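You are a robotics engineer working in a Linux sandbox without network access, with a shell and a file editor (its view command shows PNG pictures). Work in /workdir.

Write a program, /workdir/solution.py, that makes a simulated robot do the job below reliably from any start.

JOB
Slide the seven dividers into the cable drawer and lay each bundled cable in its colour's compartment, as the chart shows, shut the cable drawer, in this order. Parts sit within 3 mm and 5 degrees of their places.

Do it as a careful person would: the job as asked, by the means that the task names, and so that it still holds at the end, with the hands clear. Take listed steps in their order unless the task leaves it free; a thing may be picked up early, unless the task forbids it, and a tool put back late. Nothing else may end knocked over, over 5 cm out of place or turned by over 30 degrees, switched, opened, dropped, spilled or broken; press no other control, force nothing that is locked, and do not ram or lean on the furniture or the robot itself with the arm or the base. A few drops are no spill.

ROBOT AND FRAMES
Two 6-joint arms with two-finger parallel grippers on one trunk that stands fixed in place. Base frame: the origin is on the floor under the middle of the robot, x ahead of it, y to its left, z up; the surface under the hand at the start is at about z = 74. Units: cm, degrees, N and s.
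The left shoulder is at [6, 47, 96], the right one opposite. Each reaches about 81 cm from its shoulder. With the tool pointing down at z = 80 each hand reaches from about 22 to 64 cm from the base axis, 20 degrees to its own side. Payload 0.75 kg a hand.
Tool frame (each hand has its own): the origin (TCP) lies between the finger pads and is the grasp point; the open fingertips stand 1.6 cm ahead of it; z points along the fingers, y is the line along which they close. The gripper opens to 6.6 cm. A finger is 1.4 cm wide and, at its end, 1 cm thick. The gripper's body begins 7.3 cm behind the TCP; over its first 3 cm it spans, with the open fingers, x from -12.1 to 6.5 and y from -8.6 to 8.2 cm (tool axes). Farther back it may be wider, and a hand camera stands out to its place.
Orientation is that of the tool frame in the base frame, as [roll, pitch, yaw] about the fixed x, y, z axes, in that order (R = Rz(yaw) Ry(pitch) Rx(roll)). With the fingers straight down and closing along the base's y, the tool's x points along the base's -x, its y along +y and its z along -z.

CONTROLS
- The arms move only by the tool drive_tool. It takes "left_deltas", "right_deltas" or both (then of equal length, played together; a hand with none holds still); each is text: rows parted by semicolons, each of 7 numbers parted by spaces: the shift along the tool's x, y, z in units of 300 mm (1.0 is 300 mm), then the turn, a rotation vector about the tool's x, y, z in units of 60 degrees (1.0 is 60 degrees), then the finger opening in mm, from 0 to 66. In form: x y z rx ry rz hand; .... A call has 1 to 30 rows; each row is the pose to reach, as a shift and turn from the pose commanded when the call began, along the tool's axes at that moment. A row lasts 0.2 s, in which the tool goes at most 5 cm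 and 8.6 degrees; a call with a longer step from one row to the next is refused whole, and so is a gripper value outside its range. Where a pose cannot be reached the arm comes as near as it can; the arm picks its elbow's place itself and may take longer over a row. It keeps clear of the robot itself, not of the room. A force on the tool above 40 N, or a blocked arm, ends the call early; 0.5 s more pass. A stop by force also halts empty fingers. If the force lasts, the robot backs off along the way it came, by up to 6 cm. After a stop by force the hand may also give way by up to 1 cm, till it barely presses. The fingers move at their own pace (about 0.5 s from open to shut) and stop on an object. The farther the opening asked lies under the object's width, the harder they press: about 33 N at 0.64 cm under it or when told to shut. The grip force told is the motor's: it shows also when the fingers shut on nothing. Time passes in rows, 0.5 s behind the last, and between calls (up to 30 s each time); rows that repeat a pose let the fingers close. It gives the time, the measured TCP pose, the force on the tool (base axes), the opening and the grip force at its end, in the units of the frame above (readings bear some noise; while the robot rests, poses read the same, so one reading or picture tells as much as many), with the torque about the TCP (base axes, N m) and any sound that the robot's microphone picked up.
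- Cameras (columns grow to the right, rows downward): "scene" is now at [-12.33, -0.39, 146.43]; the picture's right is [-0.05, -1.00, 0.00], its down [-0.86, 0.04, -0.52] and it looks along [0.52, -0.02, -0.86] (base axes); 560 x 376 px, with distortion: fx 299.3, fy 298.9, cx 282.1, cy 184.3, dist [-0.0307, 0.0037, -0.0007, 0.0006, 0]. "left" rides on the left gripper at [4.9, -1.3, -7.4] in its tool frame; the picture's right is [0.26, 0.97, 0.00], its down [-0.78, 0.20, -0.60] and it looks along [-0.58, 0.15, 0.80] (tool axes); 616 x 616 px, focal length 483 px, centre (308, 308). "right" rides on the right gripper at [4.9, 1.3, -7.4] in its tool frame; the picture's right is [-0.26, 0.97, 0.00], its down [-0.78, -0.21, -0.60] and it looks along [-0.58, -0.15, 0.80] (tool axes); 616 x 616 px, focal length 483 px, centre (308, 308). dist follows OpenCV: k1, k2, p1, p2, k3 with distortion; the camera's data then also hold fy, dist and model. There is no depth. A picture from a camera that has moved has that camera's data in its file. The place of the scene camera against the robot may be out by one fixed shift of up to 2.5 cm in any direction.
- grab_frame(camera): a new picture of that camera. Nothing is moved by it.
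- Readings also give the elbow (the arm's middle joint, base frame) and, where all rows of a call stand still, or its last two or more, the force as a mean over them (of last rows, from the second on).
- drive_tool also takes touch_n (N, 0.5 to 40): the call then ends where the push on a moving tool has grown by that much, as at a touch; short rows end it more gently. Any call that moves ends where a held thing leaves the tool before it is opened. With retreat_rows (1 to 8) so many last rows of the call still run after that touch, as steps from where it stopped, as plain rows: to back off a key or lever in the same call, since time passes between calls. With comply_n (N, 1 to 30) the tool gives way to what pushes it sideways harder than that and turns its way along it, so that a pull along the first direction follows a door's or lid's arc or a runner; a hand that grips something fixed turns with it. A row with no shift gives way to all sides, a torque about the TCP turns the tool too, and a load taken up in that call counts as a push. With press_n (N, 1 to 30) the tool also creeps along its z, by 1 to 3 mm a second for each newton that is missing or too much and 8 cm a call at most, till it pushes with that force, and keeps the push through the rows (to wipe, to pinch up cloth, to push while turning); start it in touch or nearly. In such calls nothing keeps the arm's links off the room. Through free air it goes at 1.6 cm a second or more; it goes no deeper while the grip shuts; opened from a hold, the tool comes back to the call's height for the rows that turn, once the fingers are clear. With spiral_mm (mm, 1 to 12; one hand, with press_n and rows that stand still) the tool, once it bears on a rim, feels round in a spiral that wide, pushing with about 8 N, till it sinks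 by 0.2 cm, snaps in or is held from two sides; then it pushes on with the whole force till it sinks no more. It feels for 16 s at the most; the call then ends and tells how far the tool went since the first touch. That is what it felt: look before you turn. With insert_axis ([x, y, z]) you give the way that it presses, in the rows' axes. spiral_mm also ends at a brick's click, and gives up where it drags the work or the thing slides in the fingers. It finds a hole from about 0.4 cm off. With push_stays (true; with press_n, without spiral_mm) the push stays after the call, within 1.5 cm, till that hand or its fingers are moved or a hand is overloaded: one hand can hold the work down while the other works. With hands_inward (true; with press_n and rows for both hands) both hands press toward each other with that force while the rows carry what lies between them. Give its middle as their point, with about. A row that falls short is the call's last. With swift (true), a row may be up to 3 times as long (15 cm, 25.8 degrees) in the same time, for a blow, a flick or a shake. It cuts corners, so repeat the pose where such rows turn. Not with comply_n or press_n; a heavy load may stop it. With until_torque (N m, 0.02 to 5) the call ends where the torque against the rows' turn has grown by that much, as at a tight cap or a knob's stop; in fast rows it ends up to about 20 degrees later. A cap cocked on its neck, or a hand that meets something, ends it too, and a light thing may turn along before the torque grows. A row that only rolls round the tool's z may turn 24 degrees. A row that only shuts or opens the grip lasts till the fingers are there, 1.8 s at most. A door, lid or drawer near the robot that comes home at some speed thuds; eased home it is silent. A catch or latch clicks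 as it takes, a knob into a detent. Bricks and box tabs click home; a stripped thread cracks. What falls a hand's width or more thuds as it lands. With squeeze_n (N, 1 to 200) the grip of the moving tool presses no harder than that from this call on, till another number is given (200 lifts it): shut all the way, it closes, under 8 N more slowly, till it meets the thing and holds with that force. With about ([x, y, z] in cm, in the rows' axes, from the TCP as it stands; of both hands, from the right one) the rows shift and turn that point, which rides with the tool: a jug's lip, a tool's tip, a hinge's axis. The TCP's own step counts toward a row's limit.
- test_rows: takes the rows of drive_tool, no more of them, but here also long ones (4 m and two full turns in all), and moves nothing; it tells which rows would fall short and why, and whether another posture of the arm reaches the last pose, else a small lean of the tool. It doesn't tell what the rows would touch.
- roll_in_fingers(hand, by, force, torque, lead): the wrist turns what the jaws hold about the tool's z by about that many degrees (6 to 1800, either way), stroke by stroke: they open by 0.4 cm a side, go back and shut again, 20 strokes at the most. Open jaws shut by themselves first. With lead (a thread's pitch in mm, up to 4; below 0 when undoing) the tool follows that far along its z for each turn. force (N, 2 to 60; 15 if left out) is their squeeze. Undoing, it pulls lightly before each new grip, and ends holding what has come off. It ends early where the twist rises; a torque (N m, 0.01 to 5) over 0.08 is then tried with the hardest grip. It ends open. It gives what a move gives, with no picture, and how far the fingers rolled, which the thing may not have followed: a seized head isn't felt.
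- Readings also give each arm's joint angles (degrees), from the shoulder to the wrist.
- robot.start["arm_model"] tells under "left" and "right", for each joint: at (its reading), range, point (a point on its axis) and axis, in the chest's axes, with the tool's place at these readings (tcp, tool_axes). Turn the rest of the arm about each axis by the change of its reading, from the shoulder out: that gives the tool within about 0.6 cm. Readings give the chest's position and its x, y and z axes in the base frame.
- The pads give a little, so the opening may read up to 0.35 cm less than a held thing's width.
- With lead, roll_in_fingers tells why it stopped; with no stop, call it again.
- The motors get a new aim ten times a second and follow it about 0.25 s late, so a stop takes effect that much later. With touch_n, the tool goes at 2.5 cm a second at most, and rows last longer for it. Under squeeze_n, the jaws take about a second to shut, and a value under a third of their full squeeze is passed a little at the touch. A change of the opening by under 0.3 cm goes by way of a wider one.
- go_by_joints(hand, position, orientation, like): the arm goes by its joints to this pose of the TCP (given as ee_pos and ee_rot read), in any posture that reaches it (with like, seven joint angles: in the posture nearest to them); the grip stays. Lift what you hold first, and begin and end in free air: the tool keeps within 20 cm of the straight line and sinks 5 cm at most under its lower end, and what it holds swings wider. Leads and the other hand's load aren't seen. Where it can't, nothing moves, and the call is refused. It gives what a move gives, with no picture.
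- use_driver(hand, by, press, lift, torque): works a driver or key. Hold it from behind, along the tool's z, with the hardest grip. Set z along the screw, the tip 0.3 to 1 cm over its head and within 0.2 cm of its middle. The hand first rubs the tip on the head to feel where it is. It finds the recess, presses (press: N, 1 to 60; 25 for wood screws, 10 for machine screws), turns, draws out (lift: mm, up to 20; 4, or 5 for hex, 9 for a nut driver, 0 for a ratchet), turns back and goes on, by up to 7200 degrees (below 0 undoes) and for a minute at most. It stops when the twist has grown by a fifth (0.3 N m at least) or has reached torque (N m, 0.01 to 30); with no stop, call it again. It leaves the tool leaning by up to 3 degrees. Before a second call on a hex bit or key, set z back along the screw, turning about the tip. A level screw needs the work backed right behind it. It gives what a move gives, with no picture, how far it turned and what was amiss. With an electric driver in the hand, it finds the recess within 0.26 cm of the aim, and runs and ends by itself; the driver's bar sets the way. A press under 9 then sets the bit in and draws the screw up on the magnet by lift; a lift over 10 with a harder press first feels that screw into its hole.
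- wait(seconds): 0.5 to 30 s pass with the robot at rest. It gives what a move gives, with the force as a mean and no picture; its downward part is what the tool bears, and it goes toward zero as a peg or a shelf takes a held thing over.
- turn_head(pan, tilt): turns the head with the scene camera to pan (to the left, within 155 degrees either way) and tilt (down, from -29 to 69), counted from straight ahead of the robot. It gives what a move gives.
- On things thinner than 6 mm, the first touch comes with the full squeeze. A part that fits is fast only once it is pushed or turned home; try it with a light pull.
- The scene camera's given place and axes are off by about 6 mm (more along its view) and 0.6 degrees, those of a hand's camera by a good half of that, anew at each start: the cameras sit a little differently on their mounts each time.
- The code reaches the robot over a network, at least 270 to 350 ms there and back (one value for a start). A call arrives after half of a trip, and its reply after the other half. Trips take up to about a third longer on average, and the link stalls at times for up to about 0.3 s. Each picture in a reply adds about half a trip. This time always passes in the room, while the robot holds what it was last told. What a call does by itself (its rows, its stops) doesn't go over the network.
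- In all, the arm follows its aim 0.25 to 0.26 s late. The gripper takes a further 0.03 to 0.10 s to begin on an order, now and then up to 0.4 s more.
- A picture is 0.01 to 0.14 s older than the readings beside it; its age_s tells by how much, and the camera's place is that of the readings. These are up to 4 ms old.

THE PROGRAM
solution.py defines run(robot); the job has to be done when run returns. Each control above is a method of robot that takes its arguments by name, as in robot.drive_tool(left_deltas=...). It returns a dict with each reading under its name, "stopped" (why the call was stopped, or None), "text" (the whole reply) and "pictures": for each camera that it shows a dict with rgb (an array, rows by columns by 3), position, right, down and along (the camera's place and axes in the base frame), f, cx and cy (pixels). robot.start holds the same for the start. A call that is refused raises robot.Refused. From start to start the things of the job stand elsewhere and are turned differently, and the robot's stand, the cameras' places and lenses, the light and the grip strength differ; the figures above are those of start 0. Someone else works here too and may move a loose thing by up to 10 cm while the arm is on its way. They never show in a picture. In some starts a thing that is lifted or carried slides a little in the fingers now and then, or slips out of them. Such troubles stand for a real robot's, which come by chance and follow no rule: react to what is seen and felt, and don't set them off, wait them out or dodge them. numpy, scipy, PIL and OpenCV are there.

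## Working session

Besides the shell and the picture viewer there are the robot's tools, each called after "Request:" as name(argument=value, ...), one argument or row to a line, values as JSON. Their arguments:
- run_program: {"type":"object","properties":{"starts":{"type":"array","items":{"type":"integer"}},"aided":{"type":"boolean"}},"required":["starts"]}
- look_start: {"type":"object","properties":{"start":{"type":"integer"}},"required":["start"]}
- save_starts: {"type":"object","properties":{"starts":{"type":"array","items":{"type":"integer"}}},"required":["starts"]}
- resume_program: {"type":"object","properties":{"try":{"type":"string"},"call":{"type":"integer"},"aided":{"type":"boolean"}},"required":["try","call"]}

Start 0 reads:
time: 0.0
left_ee_pos: [34.54, 6.76, 97.3]
left_ee_rot: [179.2, -0.6, 179.8]
left_force: [0.6, -0.9, 0.9]
left_torque: [0.03, 0.0, 0.02]
left_finger_gap: 6.6
left_grip_force: 0.1
left_joint angles: [54.7, 29.1, 0.0, 64.9, 0.0, 87.1, 54.4]
left_elbow: [17.19, 30.85, 119.27]
right_ee_pos: [36.23, -25.6, 100.38]
right_ee_rot: [-179.6, -0.7, -179.7]
right_force: [0.6, -0.4, -0.3]
right_torque: [0.0, -0.02, -0.02]
right_finger_gap: 6.6
right_grip_force: 0.1
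right_joint angles: [35.2, 3.5, 0.0, 96.6, 0.1, 80.8, 35.0]
right_elbow: [12.44, -42.55, 125.63]
chest position: [-0.02, 0.01, 95.98]
chest axes: [[1.0, 0.0004, 0.0], [-0.0004, 1.0, 0.0], [0.0, 0.0, 1.0]]
head pan, tilt: [-2.6, 58.9]
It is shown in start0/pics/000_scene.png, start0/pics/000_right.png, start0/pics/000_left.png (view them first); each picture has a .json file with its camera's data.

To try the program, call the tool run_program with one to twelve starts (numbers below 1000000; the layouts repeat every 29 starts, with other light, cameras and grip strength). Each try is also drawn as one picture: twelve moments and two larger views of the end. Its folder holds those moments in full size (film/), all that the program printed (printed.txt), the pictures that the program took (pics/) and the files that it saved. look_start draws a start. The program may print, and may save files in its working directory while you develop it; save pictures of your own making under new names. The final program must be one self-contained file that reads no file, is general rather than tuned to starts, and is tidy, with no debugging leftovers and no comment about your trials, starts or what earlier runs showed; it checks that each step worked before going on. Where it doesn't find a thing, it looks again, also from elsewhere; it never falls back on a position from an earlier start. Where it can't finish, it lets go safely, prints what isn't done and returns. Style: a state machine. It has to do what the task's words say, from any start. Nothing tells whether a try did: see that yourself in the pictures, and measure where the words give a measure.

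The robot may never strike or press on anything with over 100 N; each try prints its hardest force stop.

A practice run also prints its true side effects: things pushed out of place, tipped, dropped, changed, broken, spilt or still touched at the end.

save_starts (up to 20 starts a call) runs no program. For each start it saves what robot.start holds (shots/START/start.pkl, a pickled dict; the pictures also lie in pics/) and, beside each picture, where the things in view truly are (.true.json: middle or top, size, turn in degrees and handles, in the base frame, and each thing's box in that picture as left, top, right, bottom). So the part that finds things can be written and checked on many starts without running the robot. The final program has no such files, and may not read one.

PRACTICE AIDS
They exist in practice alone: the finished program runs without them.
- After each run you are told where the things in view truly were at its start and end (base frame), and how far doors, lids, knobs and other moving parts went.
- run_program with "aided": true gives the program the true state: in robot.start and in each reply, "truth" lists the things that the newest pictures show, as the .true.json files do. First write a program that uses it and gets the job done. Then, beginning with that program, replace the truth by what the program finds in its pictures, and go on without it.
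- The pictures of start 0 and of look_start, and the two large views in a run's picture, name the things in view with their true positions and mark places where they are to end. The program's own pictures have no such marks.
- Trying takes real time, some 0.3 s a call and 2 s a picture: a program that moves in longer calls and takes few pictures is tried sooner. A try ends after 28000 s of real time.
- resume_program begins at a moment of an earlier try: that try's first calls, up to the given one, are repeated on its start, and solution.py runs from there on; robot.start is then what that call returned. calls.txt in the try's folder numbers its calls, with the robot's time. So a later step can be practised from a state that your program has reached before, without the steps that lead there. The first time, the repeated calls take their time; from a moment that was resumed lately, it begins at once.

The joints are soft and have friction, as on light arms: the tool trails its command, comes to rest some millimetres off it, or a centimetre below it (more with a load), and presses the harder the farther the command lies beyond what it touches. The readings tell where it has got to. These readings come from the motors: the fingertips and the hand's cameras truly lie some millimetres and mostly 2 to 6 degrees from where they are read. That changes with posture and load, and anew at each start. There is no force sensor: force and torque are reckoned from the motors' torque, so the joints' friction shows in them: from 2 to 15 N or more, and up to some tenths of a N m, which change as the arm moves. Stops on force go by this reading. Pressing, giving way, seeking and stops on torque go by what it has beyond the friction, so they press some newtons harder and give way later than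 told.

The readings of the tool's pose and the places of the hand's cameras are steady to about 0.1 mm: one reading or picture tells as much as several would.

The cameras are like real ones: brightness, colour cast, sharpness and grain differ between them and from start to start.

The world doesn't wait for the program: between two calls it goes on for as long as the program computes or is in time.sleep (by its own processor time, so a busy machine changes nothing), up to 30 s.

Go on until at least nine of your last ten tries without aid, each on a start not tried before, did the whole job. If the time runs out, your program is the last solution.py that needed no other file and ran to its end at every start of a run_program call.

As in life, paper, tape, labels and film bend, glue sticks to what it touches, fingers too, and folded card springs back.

```bash
cd /workdir; ls -laR . | head -50; cat start0/pics/*.json; nproc; free -g; python3 -c "import cv2, scipy, numpy; print(cv2.__version__, scipy.__version__, numpy.__version__)"
```

```text
.:
total 16
drwxr-xr-x  4 agent agent 4096 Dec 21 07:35 .
drwxr-xr-x 22 root  root  4096 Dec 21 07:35 ..
drwxr-xr-x  2 agent agent 4096 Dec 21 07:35 pics
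drwxr-xr-x  3 agent agent 4096 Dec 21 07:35 start0

./pics:
total 8
drwxr-xr-x 2 agent agent 4096 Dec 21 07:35 .
drwxr-xr-x 4 agent agent 4096 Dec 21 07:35 ..

./start0:
total 12
drwxr-xr-x 3 agent agent 4096 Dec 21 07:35 .
drwxr-xr-x 4 agent agent 4096 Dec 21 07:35 ..
drwxr-xr-x 2 agent agent 4096 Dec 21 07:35 pics

./start0/pics:
total 1176
drwxr-xr-x 2 agent agent   4096 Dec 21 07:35 .
drwxr-xr-x 3 agent agent   4096 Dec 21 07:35 ..
-rw-r--r-- 1 agent agent    194 Jan  1  1970 000_left.json
-rw-r--r-- 1 agent agent 418257 Jan  1  1970 000_left.png
-rw-r--r-- 1 agent agent    198 Jan  1  1970 000_right.json
-rw-r--r-- 1 agent agent 469700 Jan  1  1970 000_right.png
-rw-r--r-- 1 agent agent    274 Jan  1  1970 000_scene.json
-rw-r--r-- 1 agent agent 288841 Jan  1  1970 000_scene.png
{"position": [29.75, 5.38, 104.66], "right": [-0.2525, 0.9675, 0.0169], "down": [0.7823, 0.1938, 0.592], "along": [0.5694, 0.1628, -0.8057], "f": 483.1, "cx": 308.0, "cy": 308.0, "age_s": 0.051}{"position": [31.54, -24.29, 107.76], "right": [0.2513, 0.9679, -0.0104], "down": [0.7838, -0.1971, 0.5889], "along": [0.5679, -0.156, -0.8082], "f": 483.1, "cx": 308.0, "cy": 308.0, "age_s": 0.026}{"position": [-12.33, -0.39, 146.43], "right": [-0.0456, -0.999, 0.0], "down": [-0.8557, 0.039, -0.516], "along": [0.5154, -0.0235, -0.8566], "f": 299.3, "cx": 282.1, "cy": 184.3, "fy": 298.9, "dist": [-0.0307, 0.0037, -0.0007, 0.0006, 0], "model": "radial", "age_s": 0.022}2
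               total        used        free      shared  buff/cache   available
Mem:               3           0           3           0           0           3
Swap:              0           0           0
4.12.0 1.16.1 2.3.5
```

View /workdir/start0/pics/000_scene.png

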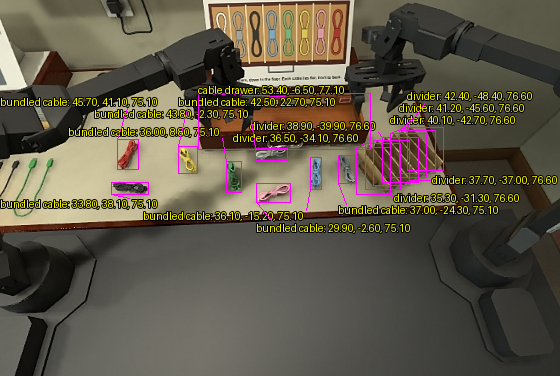

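View /workdir/start0/pics/000_left.png

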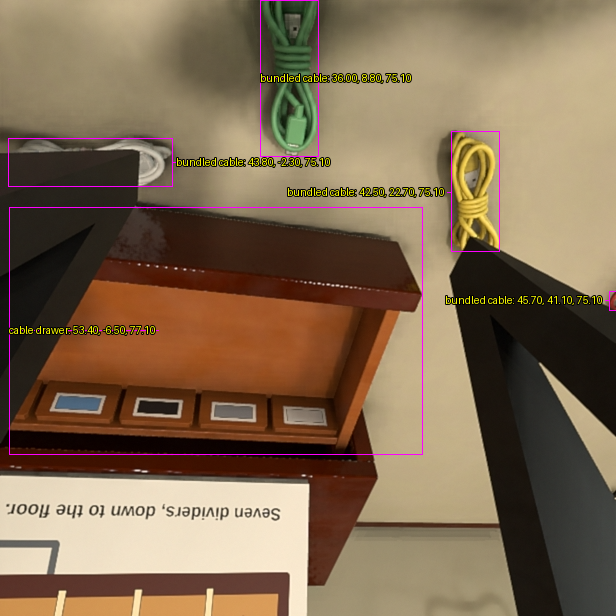

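View /workdir/start0/pics/000_right.png

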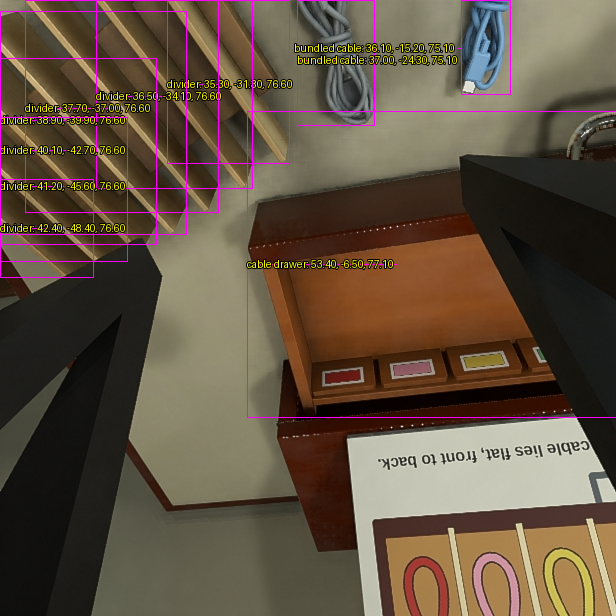

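Request:
save_starts(
  starts=[0,1,2,3,4,5,6,7,8,9,10,11,12,13,14,15,16,17,18,19],
)

```text
shots/0: start.pkl, pics/000_scene.true.json, pics/000_right.true.json, pics/000_left.true.json
shots/1: start.pkl, pics/000_scene.true.json, pics/000_right.true.json, pics/000_left.true.json
shots/2: start.pkl, pics/000_scene.true.json, pics/000_right.true.json, pics/000_left.true.json
shots/3: start.pkl, pics/000_scene.true.json, pics/000_right.true.json, pics/000_left.true.json
shots/4: start.pkl, pics/000_scene.true.json, pics/000_right.true.json, pics/000_left.true.json
shots/5: start.pkl, pics/000_scene.true.json, pics/000_right.true.json, pics/000_left.true.json
shots/6: start.pkl, pics/000_scene.true.json, pics/000_right.true.json, pics/000_left.true.json
shots/7: start.pkl, pics/000_scene.true.json, pics/000_right.true.json, pics/000_left.true.json
shots/8: start.pkl, pics/000_scene.true.json, pics/000_right.true.json, pics/000_left.true.json
shots/9: start.pkl, pics/000_scene.true.json, pics/000_right.true.json, pics/000_left.true.json
shots/10: start.pkl, pics/000_scene.true.json, pics/000_right.true.json, pics/000_left.true.json
shots/11: start.pkl, pics/000_scene.true.json, pics/000_right.true.json, pics/000_left.true.json
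shots/12: start.pkl, pics/000_scene.true.json, pics/000_right.true.json, pics/000_left.true.json
shots/13: start.pkl, pics/000_scene.true.json, pics/000_right.true.json, pics/000_left.true.json
shots/14: start.pkl, pics/000_scene.true.json, pics/000_right.true.json, pics/000_left.true.json
shots/15: start.pkl, pics/000_scene.true.json, pics/000_right.true.json, pics/000_left.true.json
shots/16: start.pkl, pics/000_scene.true.json, pics/000_right.true.json, pics/000_left.true.json
shots/17: start.pkl, pics/000_scene.true.json, pics/000_right.true.json, pics/000_left.true.json
shots/18: start.pkl, pics/000_scene.true.json, pics/000_right.true.json, pics/000_left.true.json
shots/19: start.pkl, pics/000_scene.true.json, pics/000_right.true.json, pics/000_left.true.json
```

Request:
look_start(
  start=1,
)

```text
time: 0.0
left_ee_pos: [35.04, 3.21, 97.29]
left_ee_rot: [179.1, -0.5, 179.7]
left_force: [0.4, 0.2, -0.3]
left_torque: [-0.09, -0.04, 0.0]
left_finger_gap: 6.62
left_grip_force: 0.1
left_joint angles: [56.4, 37.3, 0.0, 50.8, 0.0, 93.0, 56.1]
left_elbow: [18.65, 28.19, 116.35]
right_ee_pos: [29.6, -34.7, 103.43]
right_ee_rot: [-179.8, -0.7, -179.9]
right_force: [-0.3, -0.1, -0.4]
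right_torque: [0.02, -0.01, 0.0]
right_finger_gap: 6.59
right_grip_force: 0.0
right_joint angles: [27.4, -16.9, 0.0, 112.7, 0.2, 84.9, 27.3]
right_elbow: [3.33, -48.22, 126.54]
chest position: [-0.01, 0.01, 96.0]
chest axes: [[1.0, 0.0, 0.0], [0.0, 1.0, 0.0], [0.0, 0.0, 1.0]]
head pan, tilt: [-4.8, 55.5]
pictures: runs/002_start1/pics/000_scene.png, runs/002_start1/pics/000_right.png, runs/002_start1/pics/000_left.png
```

```bash
cd /workdir; ls -R shots/0 runs; cat shots/0/pics/000_scene.true.json; echo; python3 -c "
import pickle
s=pickle.load(open('shots/0/start.pkl','rb'))
for k,v in s.items():
    if k=='pictures':
        for c,p in v.items(): print(c,{a:(b if a!='rgb' else b.shape) for a,b in p.items()})
    else: print(k,':',v)
"
```

```text
runs:
002_start1

runs/002_start1:
pics

runs/002_start1/pics:
000_left.json
000_left.png
000_right.json
000_right.png
000_scene.json
000_scene.png

shots/0:
pics
start.pkl

shots/0/pics:
000_left.json
000_left.png
000_left.true.json
000_right.json
000_right.png
000_right.true.json
000_scene.json
000_scene.png
000_scene.true.json
{"time_s": 0.0, "things": [{"name": "divider", "centre": [35.3, -31.3, 76.6], "size": [0.4, 14.9, 4.0], "yaw": -68.0, "tilt": 0, "foot_top_z": [74.6, 78.6], "box": [356, 147, 390, 194]}, {"name": "divider", "centre": [36.5, -34.1, 76.6], "size": [0.4, 14.9, 4.0], "yaw": -68.0, "tilt": 0, "foot_top_z": [74.6, 78.6], "box": [365, 143, 400, 189]}, {"name": "divider", "centre": [37.7, -37.0, 76.6], "size": [0.4, 14.9, 4.0], "yaw": -68.0, "tilt": 0, "foot_top_z": [74.6, 78.6], "box": [373, 140, 409, 185]}, {"name": "divider", "centre": [38.9, -39.9, 76.6], "size": [0.4, 14.9, 4.0], "yaw": -68.0, "tilt": 0, "foot_top_z": [74.6, 78.6], "box": [382, 137, 418, 182]}, {"name": "divider", "centre": [40.1, -42.7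, 76.6], "size": [0.4, 14.9, 4.0], "yaw": -68.0, "tilt": 0, "foot_top_z": [74.6, 78.6], "box": [390, 133, 426, 177]}, {"name": "divider", "centre": [41.2, -45.6, 76.6], "size": [0.4, 14.9, 4.0], "yaw": -68.0, "tilt": 0, "foot_top_z": [74.6, 78.6], "box": [399, 130, 435, 173]}, {"name": "divider", "centre": [42.4, -48.4, 76.6], "size": [0.4, 14.9, 4.0], "yaw": -68.0, "tilt": 0, "foot_top_z": [74.6, 78.6], "box": [407, 127, 443, 170]}, {"name": "bundled cable", "centre": [43.8, -2.3, 75.1], "size": [10.1, 3.0, 2.3], "yaw": 103.0, "tilt": 0, "foot_top_z": [74.0, 76.3], "box": [255, 148, 287, 160]}, {"name": "bundled cable", "centre": [37.0, -24.3, 75.1], "size": [10.2, 3.1, 2.3], "yaw": 7.0, "tilt": 0, "foot_top_z": [74.0, 76.3], "box": [338, 155, 355, 183]}, {"name": "bundled cable", "centre": [33.8, 38.1, 75.1], "size": [10.2, 2.9, 2.3], "yaw": -102.0, "tilt": 0, "foot_top_z": [73.9, 76.3], "box": [111, 182, 148, 194]}, {"name": "bundled cable", "centre": [36.1, -15.2, 75.1], "size": [10.2, 2.9, 2.3], "yaw": 168.0, "tilt": 0, "foot_top_z": [74.0, 76.3], "box": [310, 157, 321, 189]}, {"name": "bundled cable", "centre": [36.0, 8.8, 75.1], "size": [10.2, 3.0, 2.3], "yaw": -168.0, "tilt": 0, "foot_top_z": [74.0, 76.3], "box": [226, 161, 241, 192]}, {"name": "bundled cable", "centre": [42.5, 22.7, 75.1], "size": [10.2, 2.9, 2.3], "yaw": -152.0, "tilt": 0, "foot_top_z": [74.0, 76.3], "box": [178, 146, 197, 173]}, {"name": "bundled cable", "centre": [29.9, -2.6, 75.1], "size": [10.2, 2.8, 2.2], "yaw": -70.0, "tilt": 1, "foot_top_z": [73.9, 76.2], "box": [256, 183, 290, 202]}, {"name": "bundled cable", "centre": [45.7, 41.1, 75.1], "size": [10.2, 3.1, 2.3], "yaw": 167.0, "tilt": 1, "foot_top_z": [74.0, 76.3], "box": [117, 139, 138, 169]}, {"name": "cable drawer", "centre": [53.4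, -6.5, 77.1], "handles": [[42.7, -6.5, 79.4]], "moves": "slides", "axis": [-1.0, 0.0, 0.0], "now": 17.0, "shut_open": [0.0, 17.0], "box": [198, 93, 370, 149]}]}
stopped : None
text : time: 0.0
left_ee_pos: [34.54, 6.76, 97.3]
left_ee_rot: [179.2, -0.6, 179.8]
left_force: [0.6, -0.9, 0.9]
left_torque: [0.03, 0.0, 0.02]
left_finger_gap: 6.6
left_grip_force: 0.1
left_joint angles: [54.7, 29.1, 0.0, 64.9, 0.0, 87.1, 54.4]
left_elbow: [17.19, 30.85, 119.27]
right_ee_pos: [36.23, -25.6, 100.38]
right_ee_rot: [-179.6, -0.7, -179.7]
right_force: [0.6, -0.4, -0.3]
right_torque: [0.0, -0.02, -0.02]
right_finger_gap: 6.6
right_grip_force: 0.1
right_joint angles: [35.2, 3.5, 0.0, 96.6, 0.1, 80.8, 35.0]
right_elbow: [12.44, -42.55, 125.63]
chest position: [-0.02, 0.01, 95.98]
chest axes: [[1.0, 0.0004, 0.0], [-0.0004, 1.0, 0.0], [0.0, 0.0, 1.0]]
head pan, tilt: [-2.6, 58.9]
time : 0.0
left_ee_pos : [34.54, 6.76, 97.3]
left_ee_rot : [179.2, -0.6, 179.8]
left_force : [0.6, -0.9, 0.9]
left_torque : [0.03, 0.0, 0.02]
left_finger_gap : 6.6
left_grip_force : 0.1
left_joint angles : [54.7, 29.1, 0.0, 64.9, 0.0, 87.1, 54.4]
left_elbow : [17.19, 30.85, 119.27]
right_ee_pos : [36.23, -25.6, 100.38]
right_ee_rot : [-179.6, -0.7, -179.7]
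right_force : [0.6, -0.4, -0.3]
right_torque : [0.0, -0.02, -0.02]
right_finger_gap : 6.6
right_grip_force : 0.1
right_joint angles : [35.2, 3.5, 0.0, 96.6, 0.1, 80.8, 35.0]
right_elbow : [12.44, -42.55, 125.63]
chest position : [-0.02, 0.01, 95.98]
chest axes : [[1.0, 0.0004, 0.0], [-0.0004, 1.0, 0.0], [0.0, 0.0, 1.0]]
head pan, tilt : [-2.6, 58.9]
scene {'position': array([-12.33,  -0.39, 146.43]), 'right': array([-0.0456, -0.999 ,  0.    ]), 'down': array([-0.8557,  0.039 , -0.516 ]), 'along': array([ 0.5154, -0.0235, -0.8566]), 'f': 299.3, 'cx': 282.1, 'cy': 184.3, 'fy': 298.9, 'dist': array([-0.0307,  0.0037, -0.0007,  0.0006,  0.    ]), 'model': 'radial', 'age_s': 0.022, 'rgb': (376, 560, 3)}
right {'position': array([ 31.54, -24.29, 107.76]), 'right': array([ 0.2513,  0.9679, -0.0104]), 'down': array([ 0.7838, -0.1971,  0.5889]), 'along': array([ 0.5679, -0.156 , -0.8082]), 'f': 483.1, 'cx': 308.0, 'cy': 308.0, 'age_s': 0.026, 'rgb': (616, 616, 3)}
left {'position': array([ 29.75,   5.38, 104.66]), 'right': array([-0.2525,  0.9675,  0.0169]), 'down': array([0.7823, 0.1938, 0.592 ]), 'along': array([ 0.5694,  0.1628, -0.8057]), 'f': 483.1, 'cx': 308.0, 'cy': 308.0, 'age_s': 0.051, 'rgb': (616, 616, 3)}
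arm_model : {'left': {'at': [54.66, 29.05, 0.0, 64.88, 0.01, 87.12, 54.35], 'range': [[-175.0, 175.0], [-104.0, 70.0], [0.0, 0.0], [2.0, 178.0], [-175.0, 175.0], [-105.0, 126.0], [-175.0, 175.0]], 'point': [[6.0, 47.0, -4.8], [6.0, 47.0, 0.0], [6.0, 47.0, 0.0], [17.44, 30.87, 23.33], [28.98, 14.59, 21.96], [34.75, 6.46, 21.28], [34.64, 6.61, 10.8]], 'axis': [[0.0, 0.0, -1.0], [0.8157, 0.5785, 0.0], [0.0, 0.0, 0.0], [0.8157, 0.5785, 0.0], [-0.5771, 0.8138, 0.0686], [0.8157, 0.5785, -0.0003], [0.0109, -0.0149, 0.9998]], 'slides': [False, False, False, False, False, False, False], 'tcp': [34.54, 6.75, 1.3], 'tool_axes': [[-0.9999, 0.0044, 0.0101], [0.0045, 0.9999, 0.0148], [-0.0101, 0.0149, -0.9998]]}, 'right': {'at': [35.25, 3.49, 0.0, 96.57, 0.08, 80.8, 34.95], 'range': [[-175.0, 175.0], [-104.0, 70.0], [0.0, 0.0], [2.0, 178.0], [-175.0, 175.0], [-105.0, 126.0], [-175.0, 175.0]], 'point': [[6.0, -47.0, -4.8], [6.0, -47.0, 0.0], [6.0, -47.0, 0.0], [12.34, -42.52, 29.58], [28.43, -31.15, 26.09], [36.47, -25.47, 24.34], [36.33, -25.55, 13.87]], 'axis': [[0.0, 0.0, 1.0], [-0.5771, 0.8167, 0.0], [0.0, 0.0, 0.0], [-0.5771, 0.8167, 0.0], [0.8041, 0.5682, -0.1747], [-0.5769, 0.8168, 0.0013], [-0.013, -0.0076, -0.9999]], 'slides': [False, False, False, False, False, False, False], 'tcp': [36.22, -25.62, 4.37], 'tool_axes': [[-0.9999, -0.0041, 0.0122], [-0.0042, 1.0, -0.0075], [-0.0122, -0.0076, -0.9999]]}}
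```

Request:
save_starts(
  starts=[20,21,22,23,24,25,26,27,28],
)

```text
shots/20: start.pkl, pics/000_scene.true.json, pics/000_right.true.json, pics/000_left.true.json
shots/21: start.pkl, pics/000_scene.true.json, pics/000_right.true.json, pics/000_left.true.json
shots/22: start.pkl, pics/000_scene.true.json, pics/000_right.true.json, pics/000_left.true.json
shots/23: start.pkl, pics/000_scene.true.json, pics/000_right.true.json, pics/000_left.true.json
shots/24: start.pkl, pics/000_scene.true.json, pics/000_right.true.json, pics/000_left.true.json
shots/25: start.pkl, pics/000_scene.true.json, pics/000_right.true.json, pics/000_left.true.json
shots/26: start.pkl, pics/000_scene.true.json, pics/000_right.true.json, pics/000_left.true.json
shots/27: start.pkl, pics/000_scene.true.json, pics/000_right.true.json, pics/000_left.true.json
shots/28: start.pkl, pics/000_scene.true.json, pics/000_right.true.json, pics/000_left.true.json
```

```bash
cd /workdir; mkdir -p dev; cat > dev/sum.py <<'E'
import pickle, json, numpy as np, cv2
ims=[]
for s in range(29):
    st=pickle.load(open(f'shots/{s}/start.pkl','rb'))
    th={}
    for c in ['scene','left','right']:
        for t in json.load(open(f'shots/{s}/pics/000_{c}.true.json'))['things']:
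            th[(t['name'],tuple(t['centre']))]=t
    th=list(th.values())
    d=[t for t in th if t['name']=='divider']; cb=[t for t in th if t['name']=='bundled cable']; dr=[t for t in th if t['name']=='cable drawer']
    other=[t['name'] for t in th if t['name'] not in('divider','bundled cable','cable drawer')]
    print(s,'drawer',dr[0]['centre'],dr[0]['handles'],dr[0]['axis'],dr[0]['now'],dr[0]['shut_open'],'| div',len(d),d[0]['centre'],d[-1]['centre'],d[0]['yaw'],d[0]['size'],other)
    print('     cables',len(cb),[(t['centre'][0],t['centre'][1],t['yaw']) for t in cb], cb[0]['size'], cb[0]['centre'][2])
    ims.append(st['pictures']['scene']['rgb'])
for k in range(0,29,6):
    sub=[cv2.resize(i[:260],None,fx=1.5,fy=1.5,interpolation=cv2.INTER_CUBIC) for i in ims[k:k+6]]
    while len(sub)<6: sub.append(sub[0]*0)
    m=np.vstack([np.hstack(sub[i:i+2]) for i in range(0,6,2)])
    cv2.imwrite(f'dev/m{k}.png',m[...,::-1])
E
python3 dev/sum.py
```

```text
0 drawer [53.4, -6.5, 77.1] [[42.7, -6.5, 79.4]] [-1.0, 0.0, 0.0] 17.0 [0.0, 17.0] | div 7 [35.3, -31.3, 76.6] [42.4, -48.4, 76.6] -68.0 [0.4, 14.9, 4.0] []
     cables 8 [(43.8, -2.3, 103.0), (37.0, -24.3, 7.0), (33.8, 38.1, -102.0), (36.1, -15.2, 168.0), (36.0, 8.8, -168.0), (42.5, 22.7, -152.0), (29.9, -2.6, -70.0), (45.7, 41.1, 167.0)] [10.1, 3.0, 2.3] 75.1
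1 drawer [53.4, -16.5, 77.1] [[42.7, -16.5, 79.4]] [-1.0, 0.0, 0.0] 17.0 [0.0, 17.0] | div 7 [40.6, -40.8, 76.6] [33.1, -57.8, 76.6] -114.0 [0.4, 14.9, 4.0] []
     cables 8 [(31.6, -6.9, -160.0), (34.1, -33.4, 179.0), (39.0, 34.7, -146.0), (28.8, -16.8, -90.0), (43.7, -5.5, -101.0), (34.8, 21.2, -93.0), (37.7, -15.0, -173.0), (27.4, 7.4, 71.0)] [10.1, 3.0, 2.3] 75.1
2 drawer [53.4, -6.5, 77.1] [[42.7, -6.5, 79.4]] [-1.0, 0.0, 0.0] 17.0 [0.0, 17.0] | div 7 [36.4, -31.4, 76.6] [39.1, -49.8, 76.6] -82.0 [0.4, 14.9, 4.0] []
     cables 8 [(38.7, -5.6, -167.0), (38.6, -21.6, -17.0), (38.3, 29.7, 7.0), (35.4, -11.5, -177.0), (40.2, 5.5, -21.0), (29.2, 12.8, 82.0), (39.7, 18.7, -58.0), (45.2, 40.2, 158.0)] [10.1, 3.0, 2.3] 75.1
3 drawer [58.4, 8.5, 77.1] [[47.7, 8.5, 79.4]] [-1.0, 0.0, 0.0] 17.0 [0.0, 17.0] | div 7 [38.2, -16.9, 76.6] [41.0, -35.3, 76.6] -81.0 [0.4, 14.9, 4.0] []
     cables 8 [(40.1, 3.8, -90.0), (43.0, -10.2, -2.0), (40.2, 54.4, -166.0), (30.7, -5.8, -84.0), (46.2, 17.8, 0.0), (38.9, 40.3, -14.0), (33.8, 16.6, 176.0), (43.3, 30.2, -36.0)] [10.1, 3.0, 2.3] 75.1
4 drawer [58.4, -11.5, 77.1] [[47.7, -11.5, 79.4]] [-1.0, 0.0, 0.0] 17.0 [0.0, 17.0] | div 7 [36.8, -29.1, 76.6] [39.1, -47.5, 76.6] -83.0 [0.4, 14.9, 4.0] []
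     cables 8 [(44.4, -12.8, 176.0), (49.3, -25.7, 94.0), (45.3, 37.5, -130.0), (36.5, -21.9, 172.0), (38.4, 12.3, 44.0), (35.3, 24.1, -1.0), (38.8, -4.4, -163.0), (49.5, 7.6, 91.0)] [10.1, 3.0, 2.3] 75.1
5 drawer [58.4, 8.5, 77.1] [[47.7, 8.5, 79.4]] [-1.0, 0.0, 0.0] 17.0 [0.0, 17.0] | div 7 [41.2, -15.8, 76.6] [37.1, -34.0, 76.6] -103.0 [0.4, 14.9, 4.0] []
     cables 8 [(46.1, 7.8, 8.0), (36.7, -6.5, -162.0), (34.9, 39.3, 136.0), (34.9, 8.4, 109.0), (41.3, 22.8, 3.0), (49.3, 44.4, 14.0), (45.6, 15.4, -169.0), (43.0, 29.1, -15.0)] [10.1, 3.0, 2.3] 75.1
6 drawer [58.4, 8.5, 77.1] [[47.7, 8.5, 79.4]] [-1.0, 0.0, 0.0] 17.0 [0.0, 17.0] | div 7 [38.3, -15.4, 76.6] [40.8, -33.9, 76.6] -82.0 [0.4, 14.9, 4.0] []
     cables 8 [(34.0, 19.4, -154.0), (38.8, -7.5, 24.0), (46.4, 42.0, 85.0), (46.3, 7.9, 163.0), (33.4, 51.0, 111.0), (35.4, 36.7, 149.0), (43.6, 18.7, -97.0), (49.5, 28.2, -88.0)] [10.1, 3.0, 2.3] 75.1
7 drawer [53.4, -6.5, 77.1] [[42.7, -6.5, 79.4]] [-1.0, 0.0, 0.0] 17.0 [0.0, 17.0] | div 7 [34.9, -30.5, 76.6] [38.0, -48.9, 76.6] -81.0 [0.4, 14.9, 4.0] []
     cables 8 [(38.3, -1.2, 35.0), (31.9, -18.6, -13.0), (34.9, 36.0, 158.0), (43.2, -18.8, -107.0), (36.0, 11.8, 29.0), (34.8, 23.1, 101.0), (27.7, -5.4, -100.0), (54.3, 29.8, 154.0)] [10.1, 3.0, 2.3] 75.1
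8 drawer [53.4, 3.5, 77.1] [[42.7, 3.5, 79.4]] [-1.0, 0.0, 0.0] 17.0 [0.0, 17.0] | div 7 [36.3, -20.0, 76.6] [34.1, -38.5, 76.6] -97.0 [0.4, 14.9, 4.0] []
     cables 8 [(29.9, 13.0, -131.0), (32.0, -10.3, 28.0), (31.0, 49.3, -6.0), (34.0, 2.4, -1.0), (41.9, 15.5, 137.0), (32.6, 31.3, -5.0), (49.8, 38.3, -113.0), (39.4, 25.0, -2.0)] [10.1, 3.0, 2.3] 75.1
9 drawer [53.4, -6.5, 77.1] [[42.7, -6.5, 79.4]] [-1.0, 0.0, 0.0] 17.0 [0.0, 17.0] | div 7 [38.9, -31.1, 76.6] [36.5, -49.6, 76.6] -98.0 [0.4, 14.9, 4.0] []
     cables 8 [(30.0, -1.3, 162.0), (33.4, -24.2, -172.0), (52.1, 30.2, 50.0), (35.9, -14.2, 105.0), (28.8, 12.5, -69.0), (40.5, 14.3, 165.0), (39.9, -2.0, -71.0), (31.9, 43.9, -37.0)] [10.1, 3.0, 2.3] 75.1
10 drawer [53.4, 3.5, 77.1] [[42.7, 3.5, 79.4]] [-1.0, 0.0, 0.0] 17.0 [0.0, 17.0] | div 7 [32.4, -19.3, 76.6] [40.4, -36.1, 76.6] -65.0 [0.4, 14.9, 4.0] []
     cables 8 [(37.5, 5.5, -11.0), (36.1, -10.1, -13.0), (41.8, 45.7, 160.0), (32.2, -2.8, 173.0), (40.9, 15.9, 177.0), (33.4, 37.5, -11.0), (28.4, 13.8, 97.0), (31.8, 25.5, 38.0)] [10.1, 3.0, 2.3] 75.1
11 drawer [53.4, 13.5, 77.1] [[42.7, 13.5, 79.4]] [-1.0, 0.0, 0.0] 17.0 [0.0, 17.0] | div 7 [36.1, -10.2, 76.6] [40.0, -28.4, 76.6] -78.0 [0.4, 14.9, 4.0] []
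     cables 8 [(28.6, 18.7, -68.0), (40.8, -2.9, -176.0), (46.4, 44.2, -76.0), (35.6, 5.4, -136.0), (43.6, 53.9, 16.0), (30.4, 32.3, -18.0), (38.9, 16.2, -148.0), (34.8, 46.6, 176.0)] [10.1, 3.0, 2.3] 75.1
12 drawer [58.4, -11.5, 77.1] [[47.7, -11.5, 79.4]] [-1.0, 0.0, 0.0] 17.0 [0.0, 17.0] | div 7 [42.0, -35.0, 76.6] [48.8, -52.3, 76.6] -68.0 [0.4, 14.9, 4.0] []
     cables 8 [(39.7, -9.3, 171.0), (45.8, -26.3, 7.0), (31.4, 33.3, 66.0), (41.4, -18.9, 6.0), (45.3, 7.7, 4.0), (36.8, 15.1, 18.0), (35.0, -0.4, -26.0), (41.3, 29.7, -135.0)] [10.1, 3.0, 2.3] 75.1
13 drawer [58.4, -11.5, 77.1] [[47.7, -11.5, 79.4]] [-1.0, 0.0, 0.0] 17.0 [0.0, 17.0] | div 7 [42.4, -36.9, 76.6] [44.1, -55.4, 76.6] -85.0 [0.4, 14.9, 4.0] []
     cables 8 [(41.5, -6.9, -60.0), (42.5, -28.8, -21.0), (41.8, 35.6, -169.0), (34.8, -19.0, -8.0), (30.1, 7.2, 82.0), (51.2, 26.1, -22.0), (36.9, 5.4, -80.0), (47.5, 10.4, 101.0)] [10.1, 3.0, 2.3] 75.1
14 drawer [53.4, -6.5, 77.1] [[42.7, -6.5, 79.4]] [-1.0, 0.0, 0.0] 17.0 [0.0, 17.0] | div 7 [36.3, -28.4, 76.6] [37.1, -46.9, 76.6] -87.0 [0.4, 14.9, 4.0] []
     cables 8 [(39.9, 8.4, -139.0), (29.3, -8.3, 62.0), (31.4, 31.5, 16.0), (35.3, -22.8, 177.0), (40.8, 44.3, 7.0), (32.7, 23.8, 18.0), (34.4, 0.5, 175.0), (51.7, 21.4, 150.0)] [10.1, 3.0, 2.3] 75.1
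15 drawer [53.4, 13.5, 77.1] [[42.7, 13.5, 79.4]] [-1.0, 0.0, 0.0] 17.0 [0.0, 17.0] | div 7 [33.3, -8.2, 76.6] [41.6, -24.8, 76.6] -64.0 [0.4, 14.9, 4.0] []
     cables 8 [(32.7, 15.2, -170.0), (39.5, 1.6, 8.0), (47.5, 57.4, 19.0), (36.9, 7.7, 170.0), (30.7, 27.2, 180.0), (45.0, 45.4, 3.0), (33.6, 20.5, 180.0), (39.7, 35.8, 4.0)] [10.1, 3.0, 2.3] 75.1
16 drawer [53.4, -6.5, 77.1] [[42.7, -6.5, 79.4]] [-1.0, 0.0, 0.0] 17.0 [0.0, 17.0] | div 7 [33.5, -21.6, 76.6] [38.4, -39.6, 76.6] -75.0 [0.4, 14.9, 4.0] []
     cables 8 [(32.8, -6.7, -168.0), (29.5, 4.4, -58.0), (34.1, 30.4, 147.0), (40.2, -14.4, 174.0), (41.2, 13.1, 48.0), (29.7, 16.9, -100.0), (43.6, -4.3, -105.0), (40.8, 43.2, 122.0)] [10.1, 3.0, 2.3] 75.1
17 drawer [53.4, -6.5, 77.1] [[42.7, -6.5, 79.4]] [-1.0, 0.0, 0.0] 17.0 [0.0, 17.0] | div 7 [40.4, -32.1, 76.6] [32.3, -48.8, 76.6] -116.0 [0.4, 14.9, 4.0] []
     cables 8 [(40.5, -5.7, -178.0), (37.0, -20.6, -150.0), (32.6, 39.0, -86.0), (31.6, -11.3, -10.0), (38.1, 40.7, 89.0), (30.8, 10.1, 114.0), (31.8, 1.2, 176.0), (41.2, 10.1, -56.0)] [10.1, 3.0, 2.3] 75.1
18 drawer [53.4, -6.5, 77.1] [[42.7, -6.5, 79.4]] [-1.0, 0.0, 0.0] 17.0 [0.0, 17.0] | div 7 [34.4, -27.3, 76.6] [37.0, -45.8, 76.6] -82.0 [0.4, 14.9, 4.0] []
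     cables 8 [(37.2, -5.2, -170.0), (32.9, -20.9, -4.0), (37.5, 17.8, -119.0), (38.4, -12.1, 178.0), (28.9, 10.7, -80.0), (31.1, 45.7, 107.0), (34.3, 30.7, -123.0), (38.8, 3.9, 29.0)] [10.1, 3.0, 2.3] 75.1
19 drawer [53.4, 3.5, 77.1] [[42.7, 3.5, 79.4]] [-1.0, 0.0, 0.0] 17.0 [0.0, 17.0] | div 7 [38.6, -17.7, 76.6] [34.9, -36.0, 76.6] -102.0 [0.4, 14.9, 4.0] []
     cables 8 [(32.5, 6.0, 22.0), (40.9, -11.2, -168.0), (33.7, 46.4, 180.0), (40.0, -1.3, 169.0), (30.4, 22.3, -166.0), (40.0, 36.6, -133.0), (30.2, 13.6, 165.0), (29.1, 32.1, -128.0)] [10.1, 3.0, 2.3] 75.1
20 drawer [53.4, 8.5, 77.1] [[42.7, 8.5, 79.4]] [-1.0, 0.0, 0.0] 17.0 [0.0, 17.0] | div 7 [36.9, -15.2, 76.6] [35.3, -33.7, 76.6] -95.0 [0.4, 14.9, 4.0] []
     cables 8 [(31.2, 9.2, 170.0), (38.8, -2.7, 168.0), (45.3, 41.8, 137.0), (33.5, 3.7, -180.0), (40.4, 21.9, -13.0), (32.6, 40.6, -68.0), (28.4, 20.5, -99.0), (37.9, 30.0, -26.0)] [10.1, 3.0, 2.3] 75.1
21 drawer [53.4, -6.5, 77.1] [[42.7, -6.5, 79.4]] [-1.0, 0.0, 0.0] 17.0 [0.0, 17.0] | div 7 [32.7, -26.9, 76.6] [35.5, -45.3, 76.6] -81.0 [0.4, 14.9, 4.0] []
     cables 8 [(26.8, -3.4, -85.0), (40.1, -52.1, -4.0), (49.4, 27.1, 125.0), (37.1, -14.8, -179.0), (38.8, 11.8, -64.0), (35.9, 38.9, -78.0), (38.1, -3.1, 158.0), (37.6, 24.3, -163.0)] [10.1, 3.0, 2.3] 75.1
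22 drawer [53.4, -6.5, 77.1] [[42.7, -6.5, 79.4]] [-1.0, 0.0, 0.0] 17.0 [0.0, 17.0] | div 7 [35.9, -29.8, 76.6] [36.1, -48.4, 76.6] -90.0 [0.4, 14.9, 4.0] []
     cables 8 [(34.5, -4.0, -177.0), (43.2, -18.9, 113.0), (31.7, 43.8, 27.0), (32.5, -12.5, -167.0), (44.5, 11.3, 88.0), (36.1, 26.0, -150.0), (34.6, 1.2, -176.0), (32.6, 9.0, -173.0)] [10.1, 3.0, 2.3] 75.1
23 drawer [53.4, 3.5, 77.1] [[42.7, 3.5, 79.4]] [-1.0, 0.0, 0.0] 17.0 [0.0, 17.0] | div 7 [37.7, -18.7, 76.6] [42.8, -36.6, 76.6] -74.0 [0.4, 14.9, 4.0] []
     cables 8 [(33.1, 7.8, 177.0), (33.9, -9.3, -4.0), (32.8, 42.4, -162.0), (33.5, -1.3, -173.0), (32.2, 16.3, 152.0), (43.2, 52.4, 171.0), (43.3, 10.0, -71.0), (38.3, 30.1, -167.0)] [10.1, 3.0, 2.3] 75.1
24 drawer [58.4, 8.5, 77.1] [[47.7, 8.5, 79.4]] [-1.0, 0.0, 0.0] 17.0 [0.0, 17.0] | div 7 [40.5, -14.4, 76.6] [45.7, -32.2, 76.6] -74.0 [0.4, 14.9, 4.0] []
     cables 8 [(39.4, 10.4, -170.0), (38.5, -5.7, -173.0), (43.6, 34.3, 25.0), (39.7, 0.6, 176.0), (37.5, 21.5, 19.0), (55.2, 41.5, -139.0), (49.5, -5.0, -87.0), (47.8, 19.4, -88.0)] [10.1, 3.0, 2.3] 75.1
25 drawer [53.4, -6.5, 77.1] [[42.7, -6.5, 79.4]] [-1.0, 0.0, 0.0] 17.0 [0.0, 17.0] | div 7 [35.4, -29.4, 76.6] [38.2, -47.8, 76.6] -81.0 [0.4, 14.9, 4.0] []
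     cables 8 [(33.8, -6.9, 27.0), (38.3, -22.1, 20.0), (47.8, 27.2, -175.0), (33.8, -13.9, -177.0), (42.3, 34.2, 5.0), (27.1, 33.1, -104.0), (29.0, 11.7, -134.0), (40.7, 10.9, 32.0)] [10.1, 3.0, 2.3] 75.1
26 drawer [53.4, 3.5, 77.1] [[42.7, 3.5, 79.4]] [-1.0, 0.0, 0.0] 17.0 [0.0, 17.0] | div 7 [34.1, -19.8, 76.6] [36.5, -38.3, 76.6] -83.0 [0.4, 14.9, 4.0] []
     cables 8 [(40.6, 6.6, 157.0), (29.8, -9.1, 79.0), (37.8, 50.7, -22.0), (38.9, -7.4, -45.0), (40.8, 16.8, 85.0), (36.3, 35.3, -30.0), (30.2, 15.6, -64.0), (33.6, 27.5, 170.0)] [10.1, 3.0, 2.3] 75.1
27 drawer [58.4, -11.5, 77.1] [[47.7, -11.5, 79.4]] [-1.0, 0.0, 0.0] 17.0 [0.0, 17.0] | div 7 [41.7, -36.4, 76.6] [47.1, -54.2, 76.6] -73.0 [0.4, 14.9, 4.0] []
     cables 8 [(38.5, 6.4, -6.0), (40.5, -29.7, -170.0), (44.2, 40.4, -87.0), (39.5, -21.2, 141.0), (29.9, 1.7, -92.0), (37.0, 15.7, 20.0), (37.7, -10.2, -26.0), (59.7, 20.0, 42.0)] [10.1, 3.0, 2.3] 75.1
28 drawer [53.4, -6.5, 77.1] [[42.7, -6.5, 79.4]] [-1.0, 0.0, 0.0] 17.0 [0.0, 17.0] | div 7 [36.5, -32.7, 76.6] [43.6, -49.9, 76.6] -68.0 [0.4, 14.9, 4.0] []
     cables 8 [(36.4, -9.5, 170.0), (40.5, -24.0, -32.0), (31.6, 39.0, 165.0), (30.3, -20.5, 67.0), (33.4, 26.7, -108.0), (49.3, 26.1, 19.0), (31.8, 0.3, -180.0), (39.2, 9.1, -158.0)] [10.1, 3.0, 2.3] 75.1
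```

View /workdir/dev/m0.png

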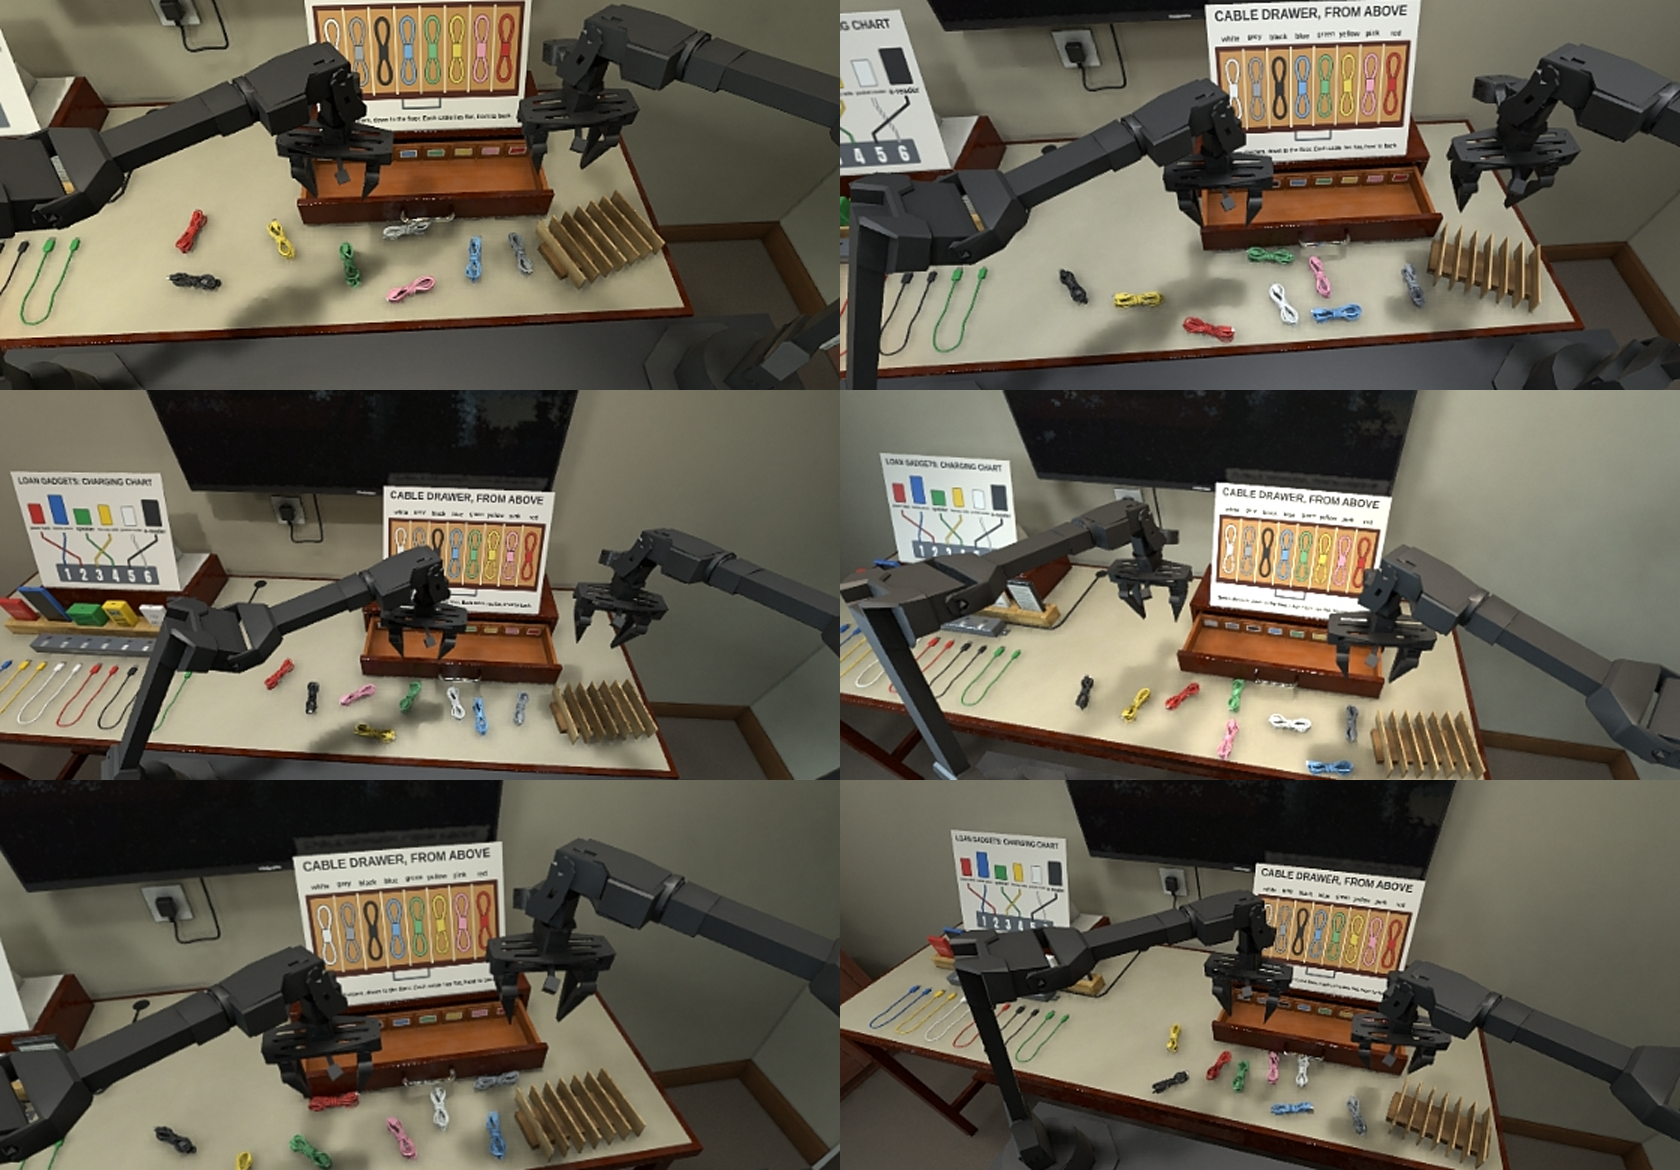

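View /workdir/dev/m6.png

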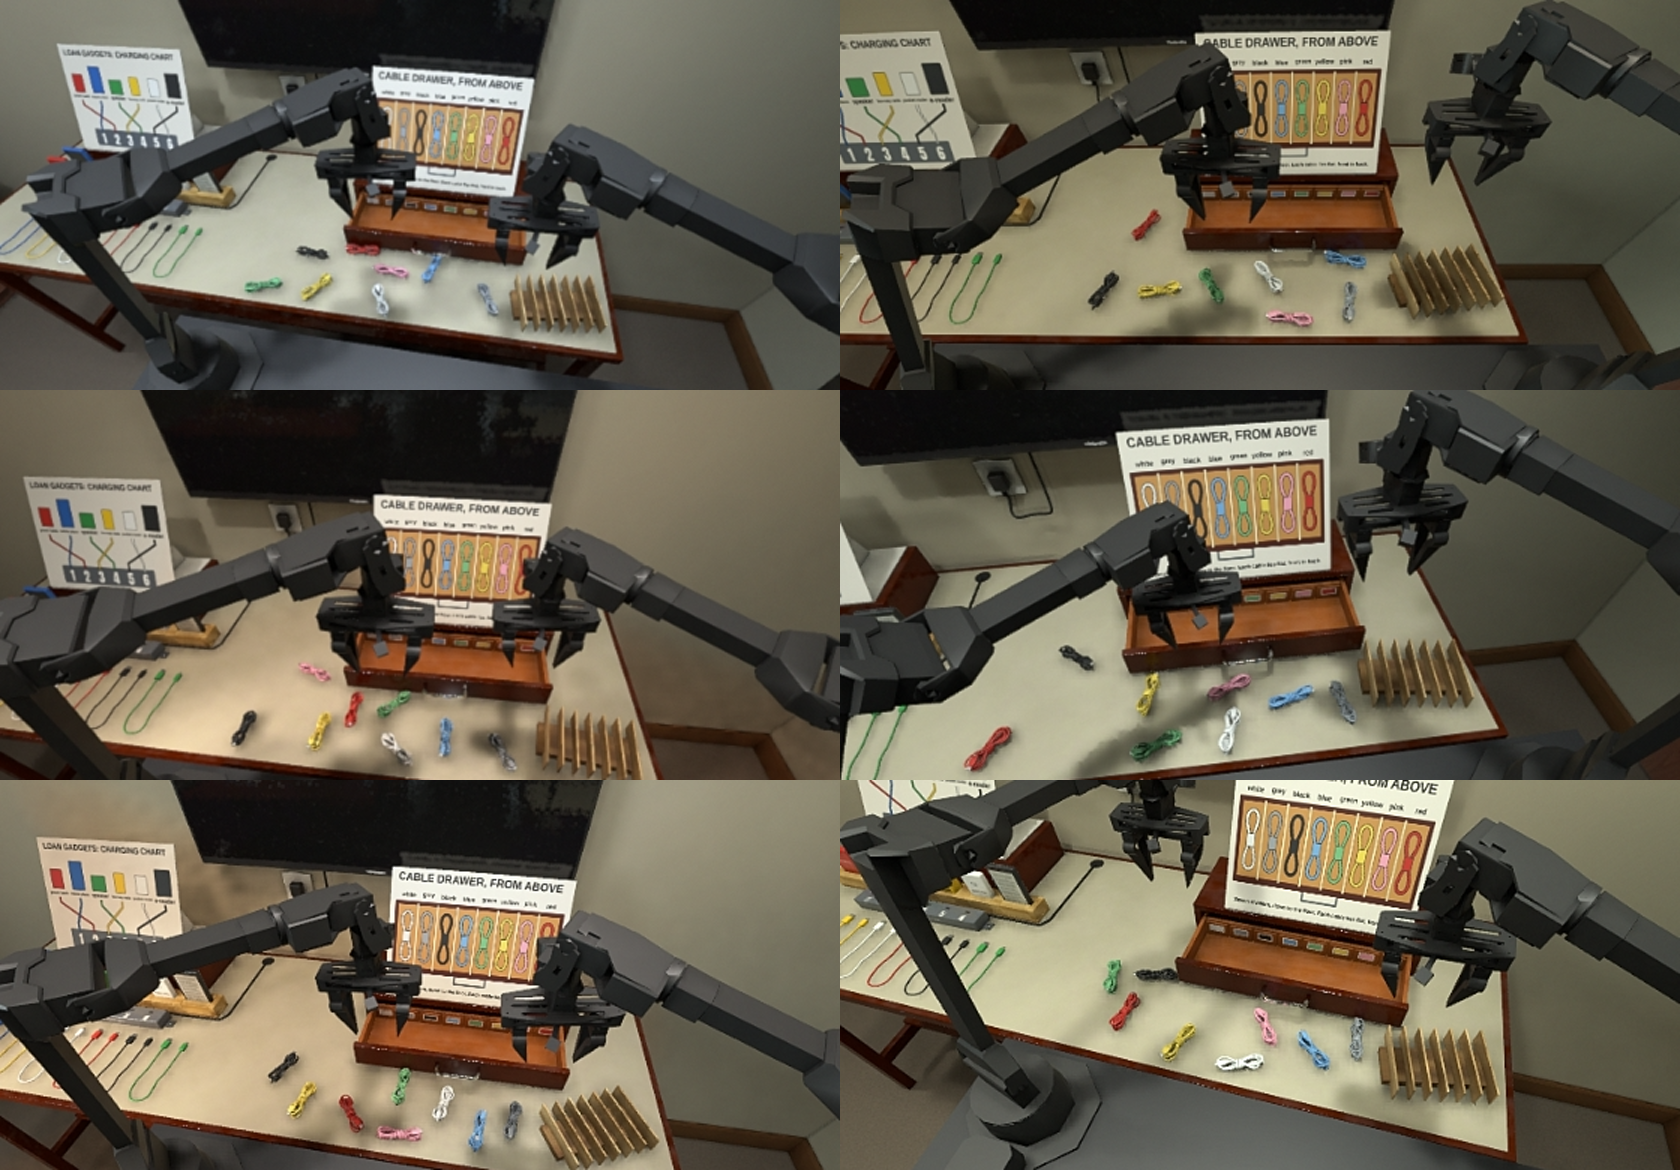

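```bash
cd /workdir; cat > dev/m2.py <<'E'
import pickle, json, numpy as np, cv2
ims=[]
for s in [0,1,3,5,8,11]:
    st=pickle.load(open(f'shots/{s}/start.pkl','rb'))
    ims.append(st['pictures']['right']['rgb'])
m=np.vstack([np.hstack(ims[i:i+3]) for i in range(0,6,3)])
cv2.imwrite(f'dev/r.png',m[...,::-1])
E
python3 dev/m2.py
```

```text
(no output)
```

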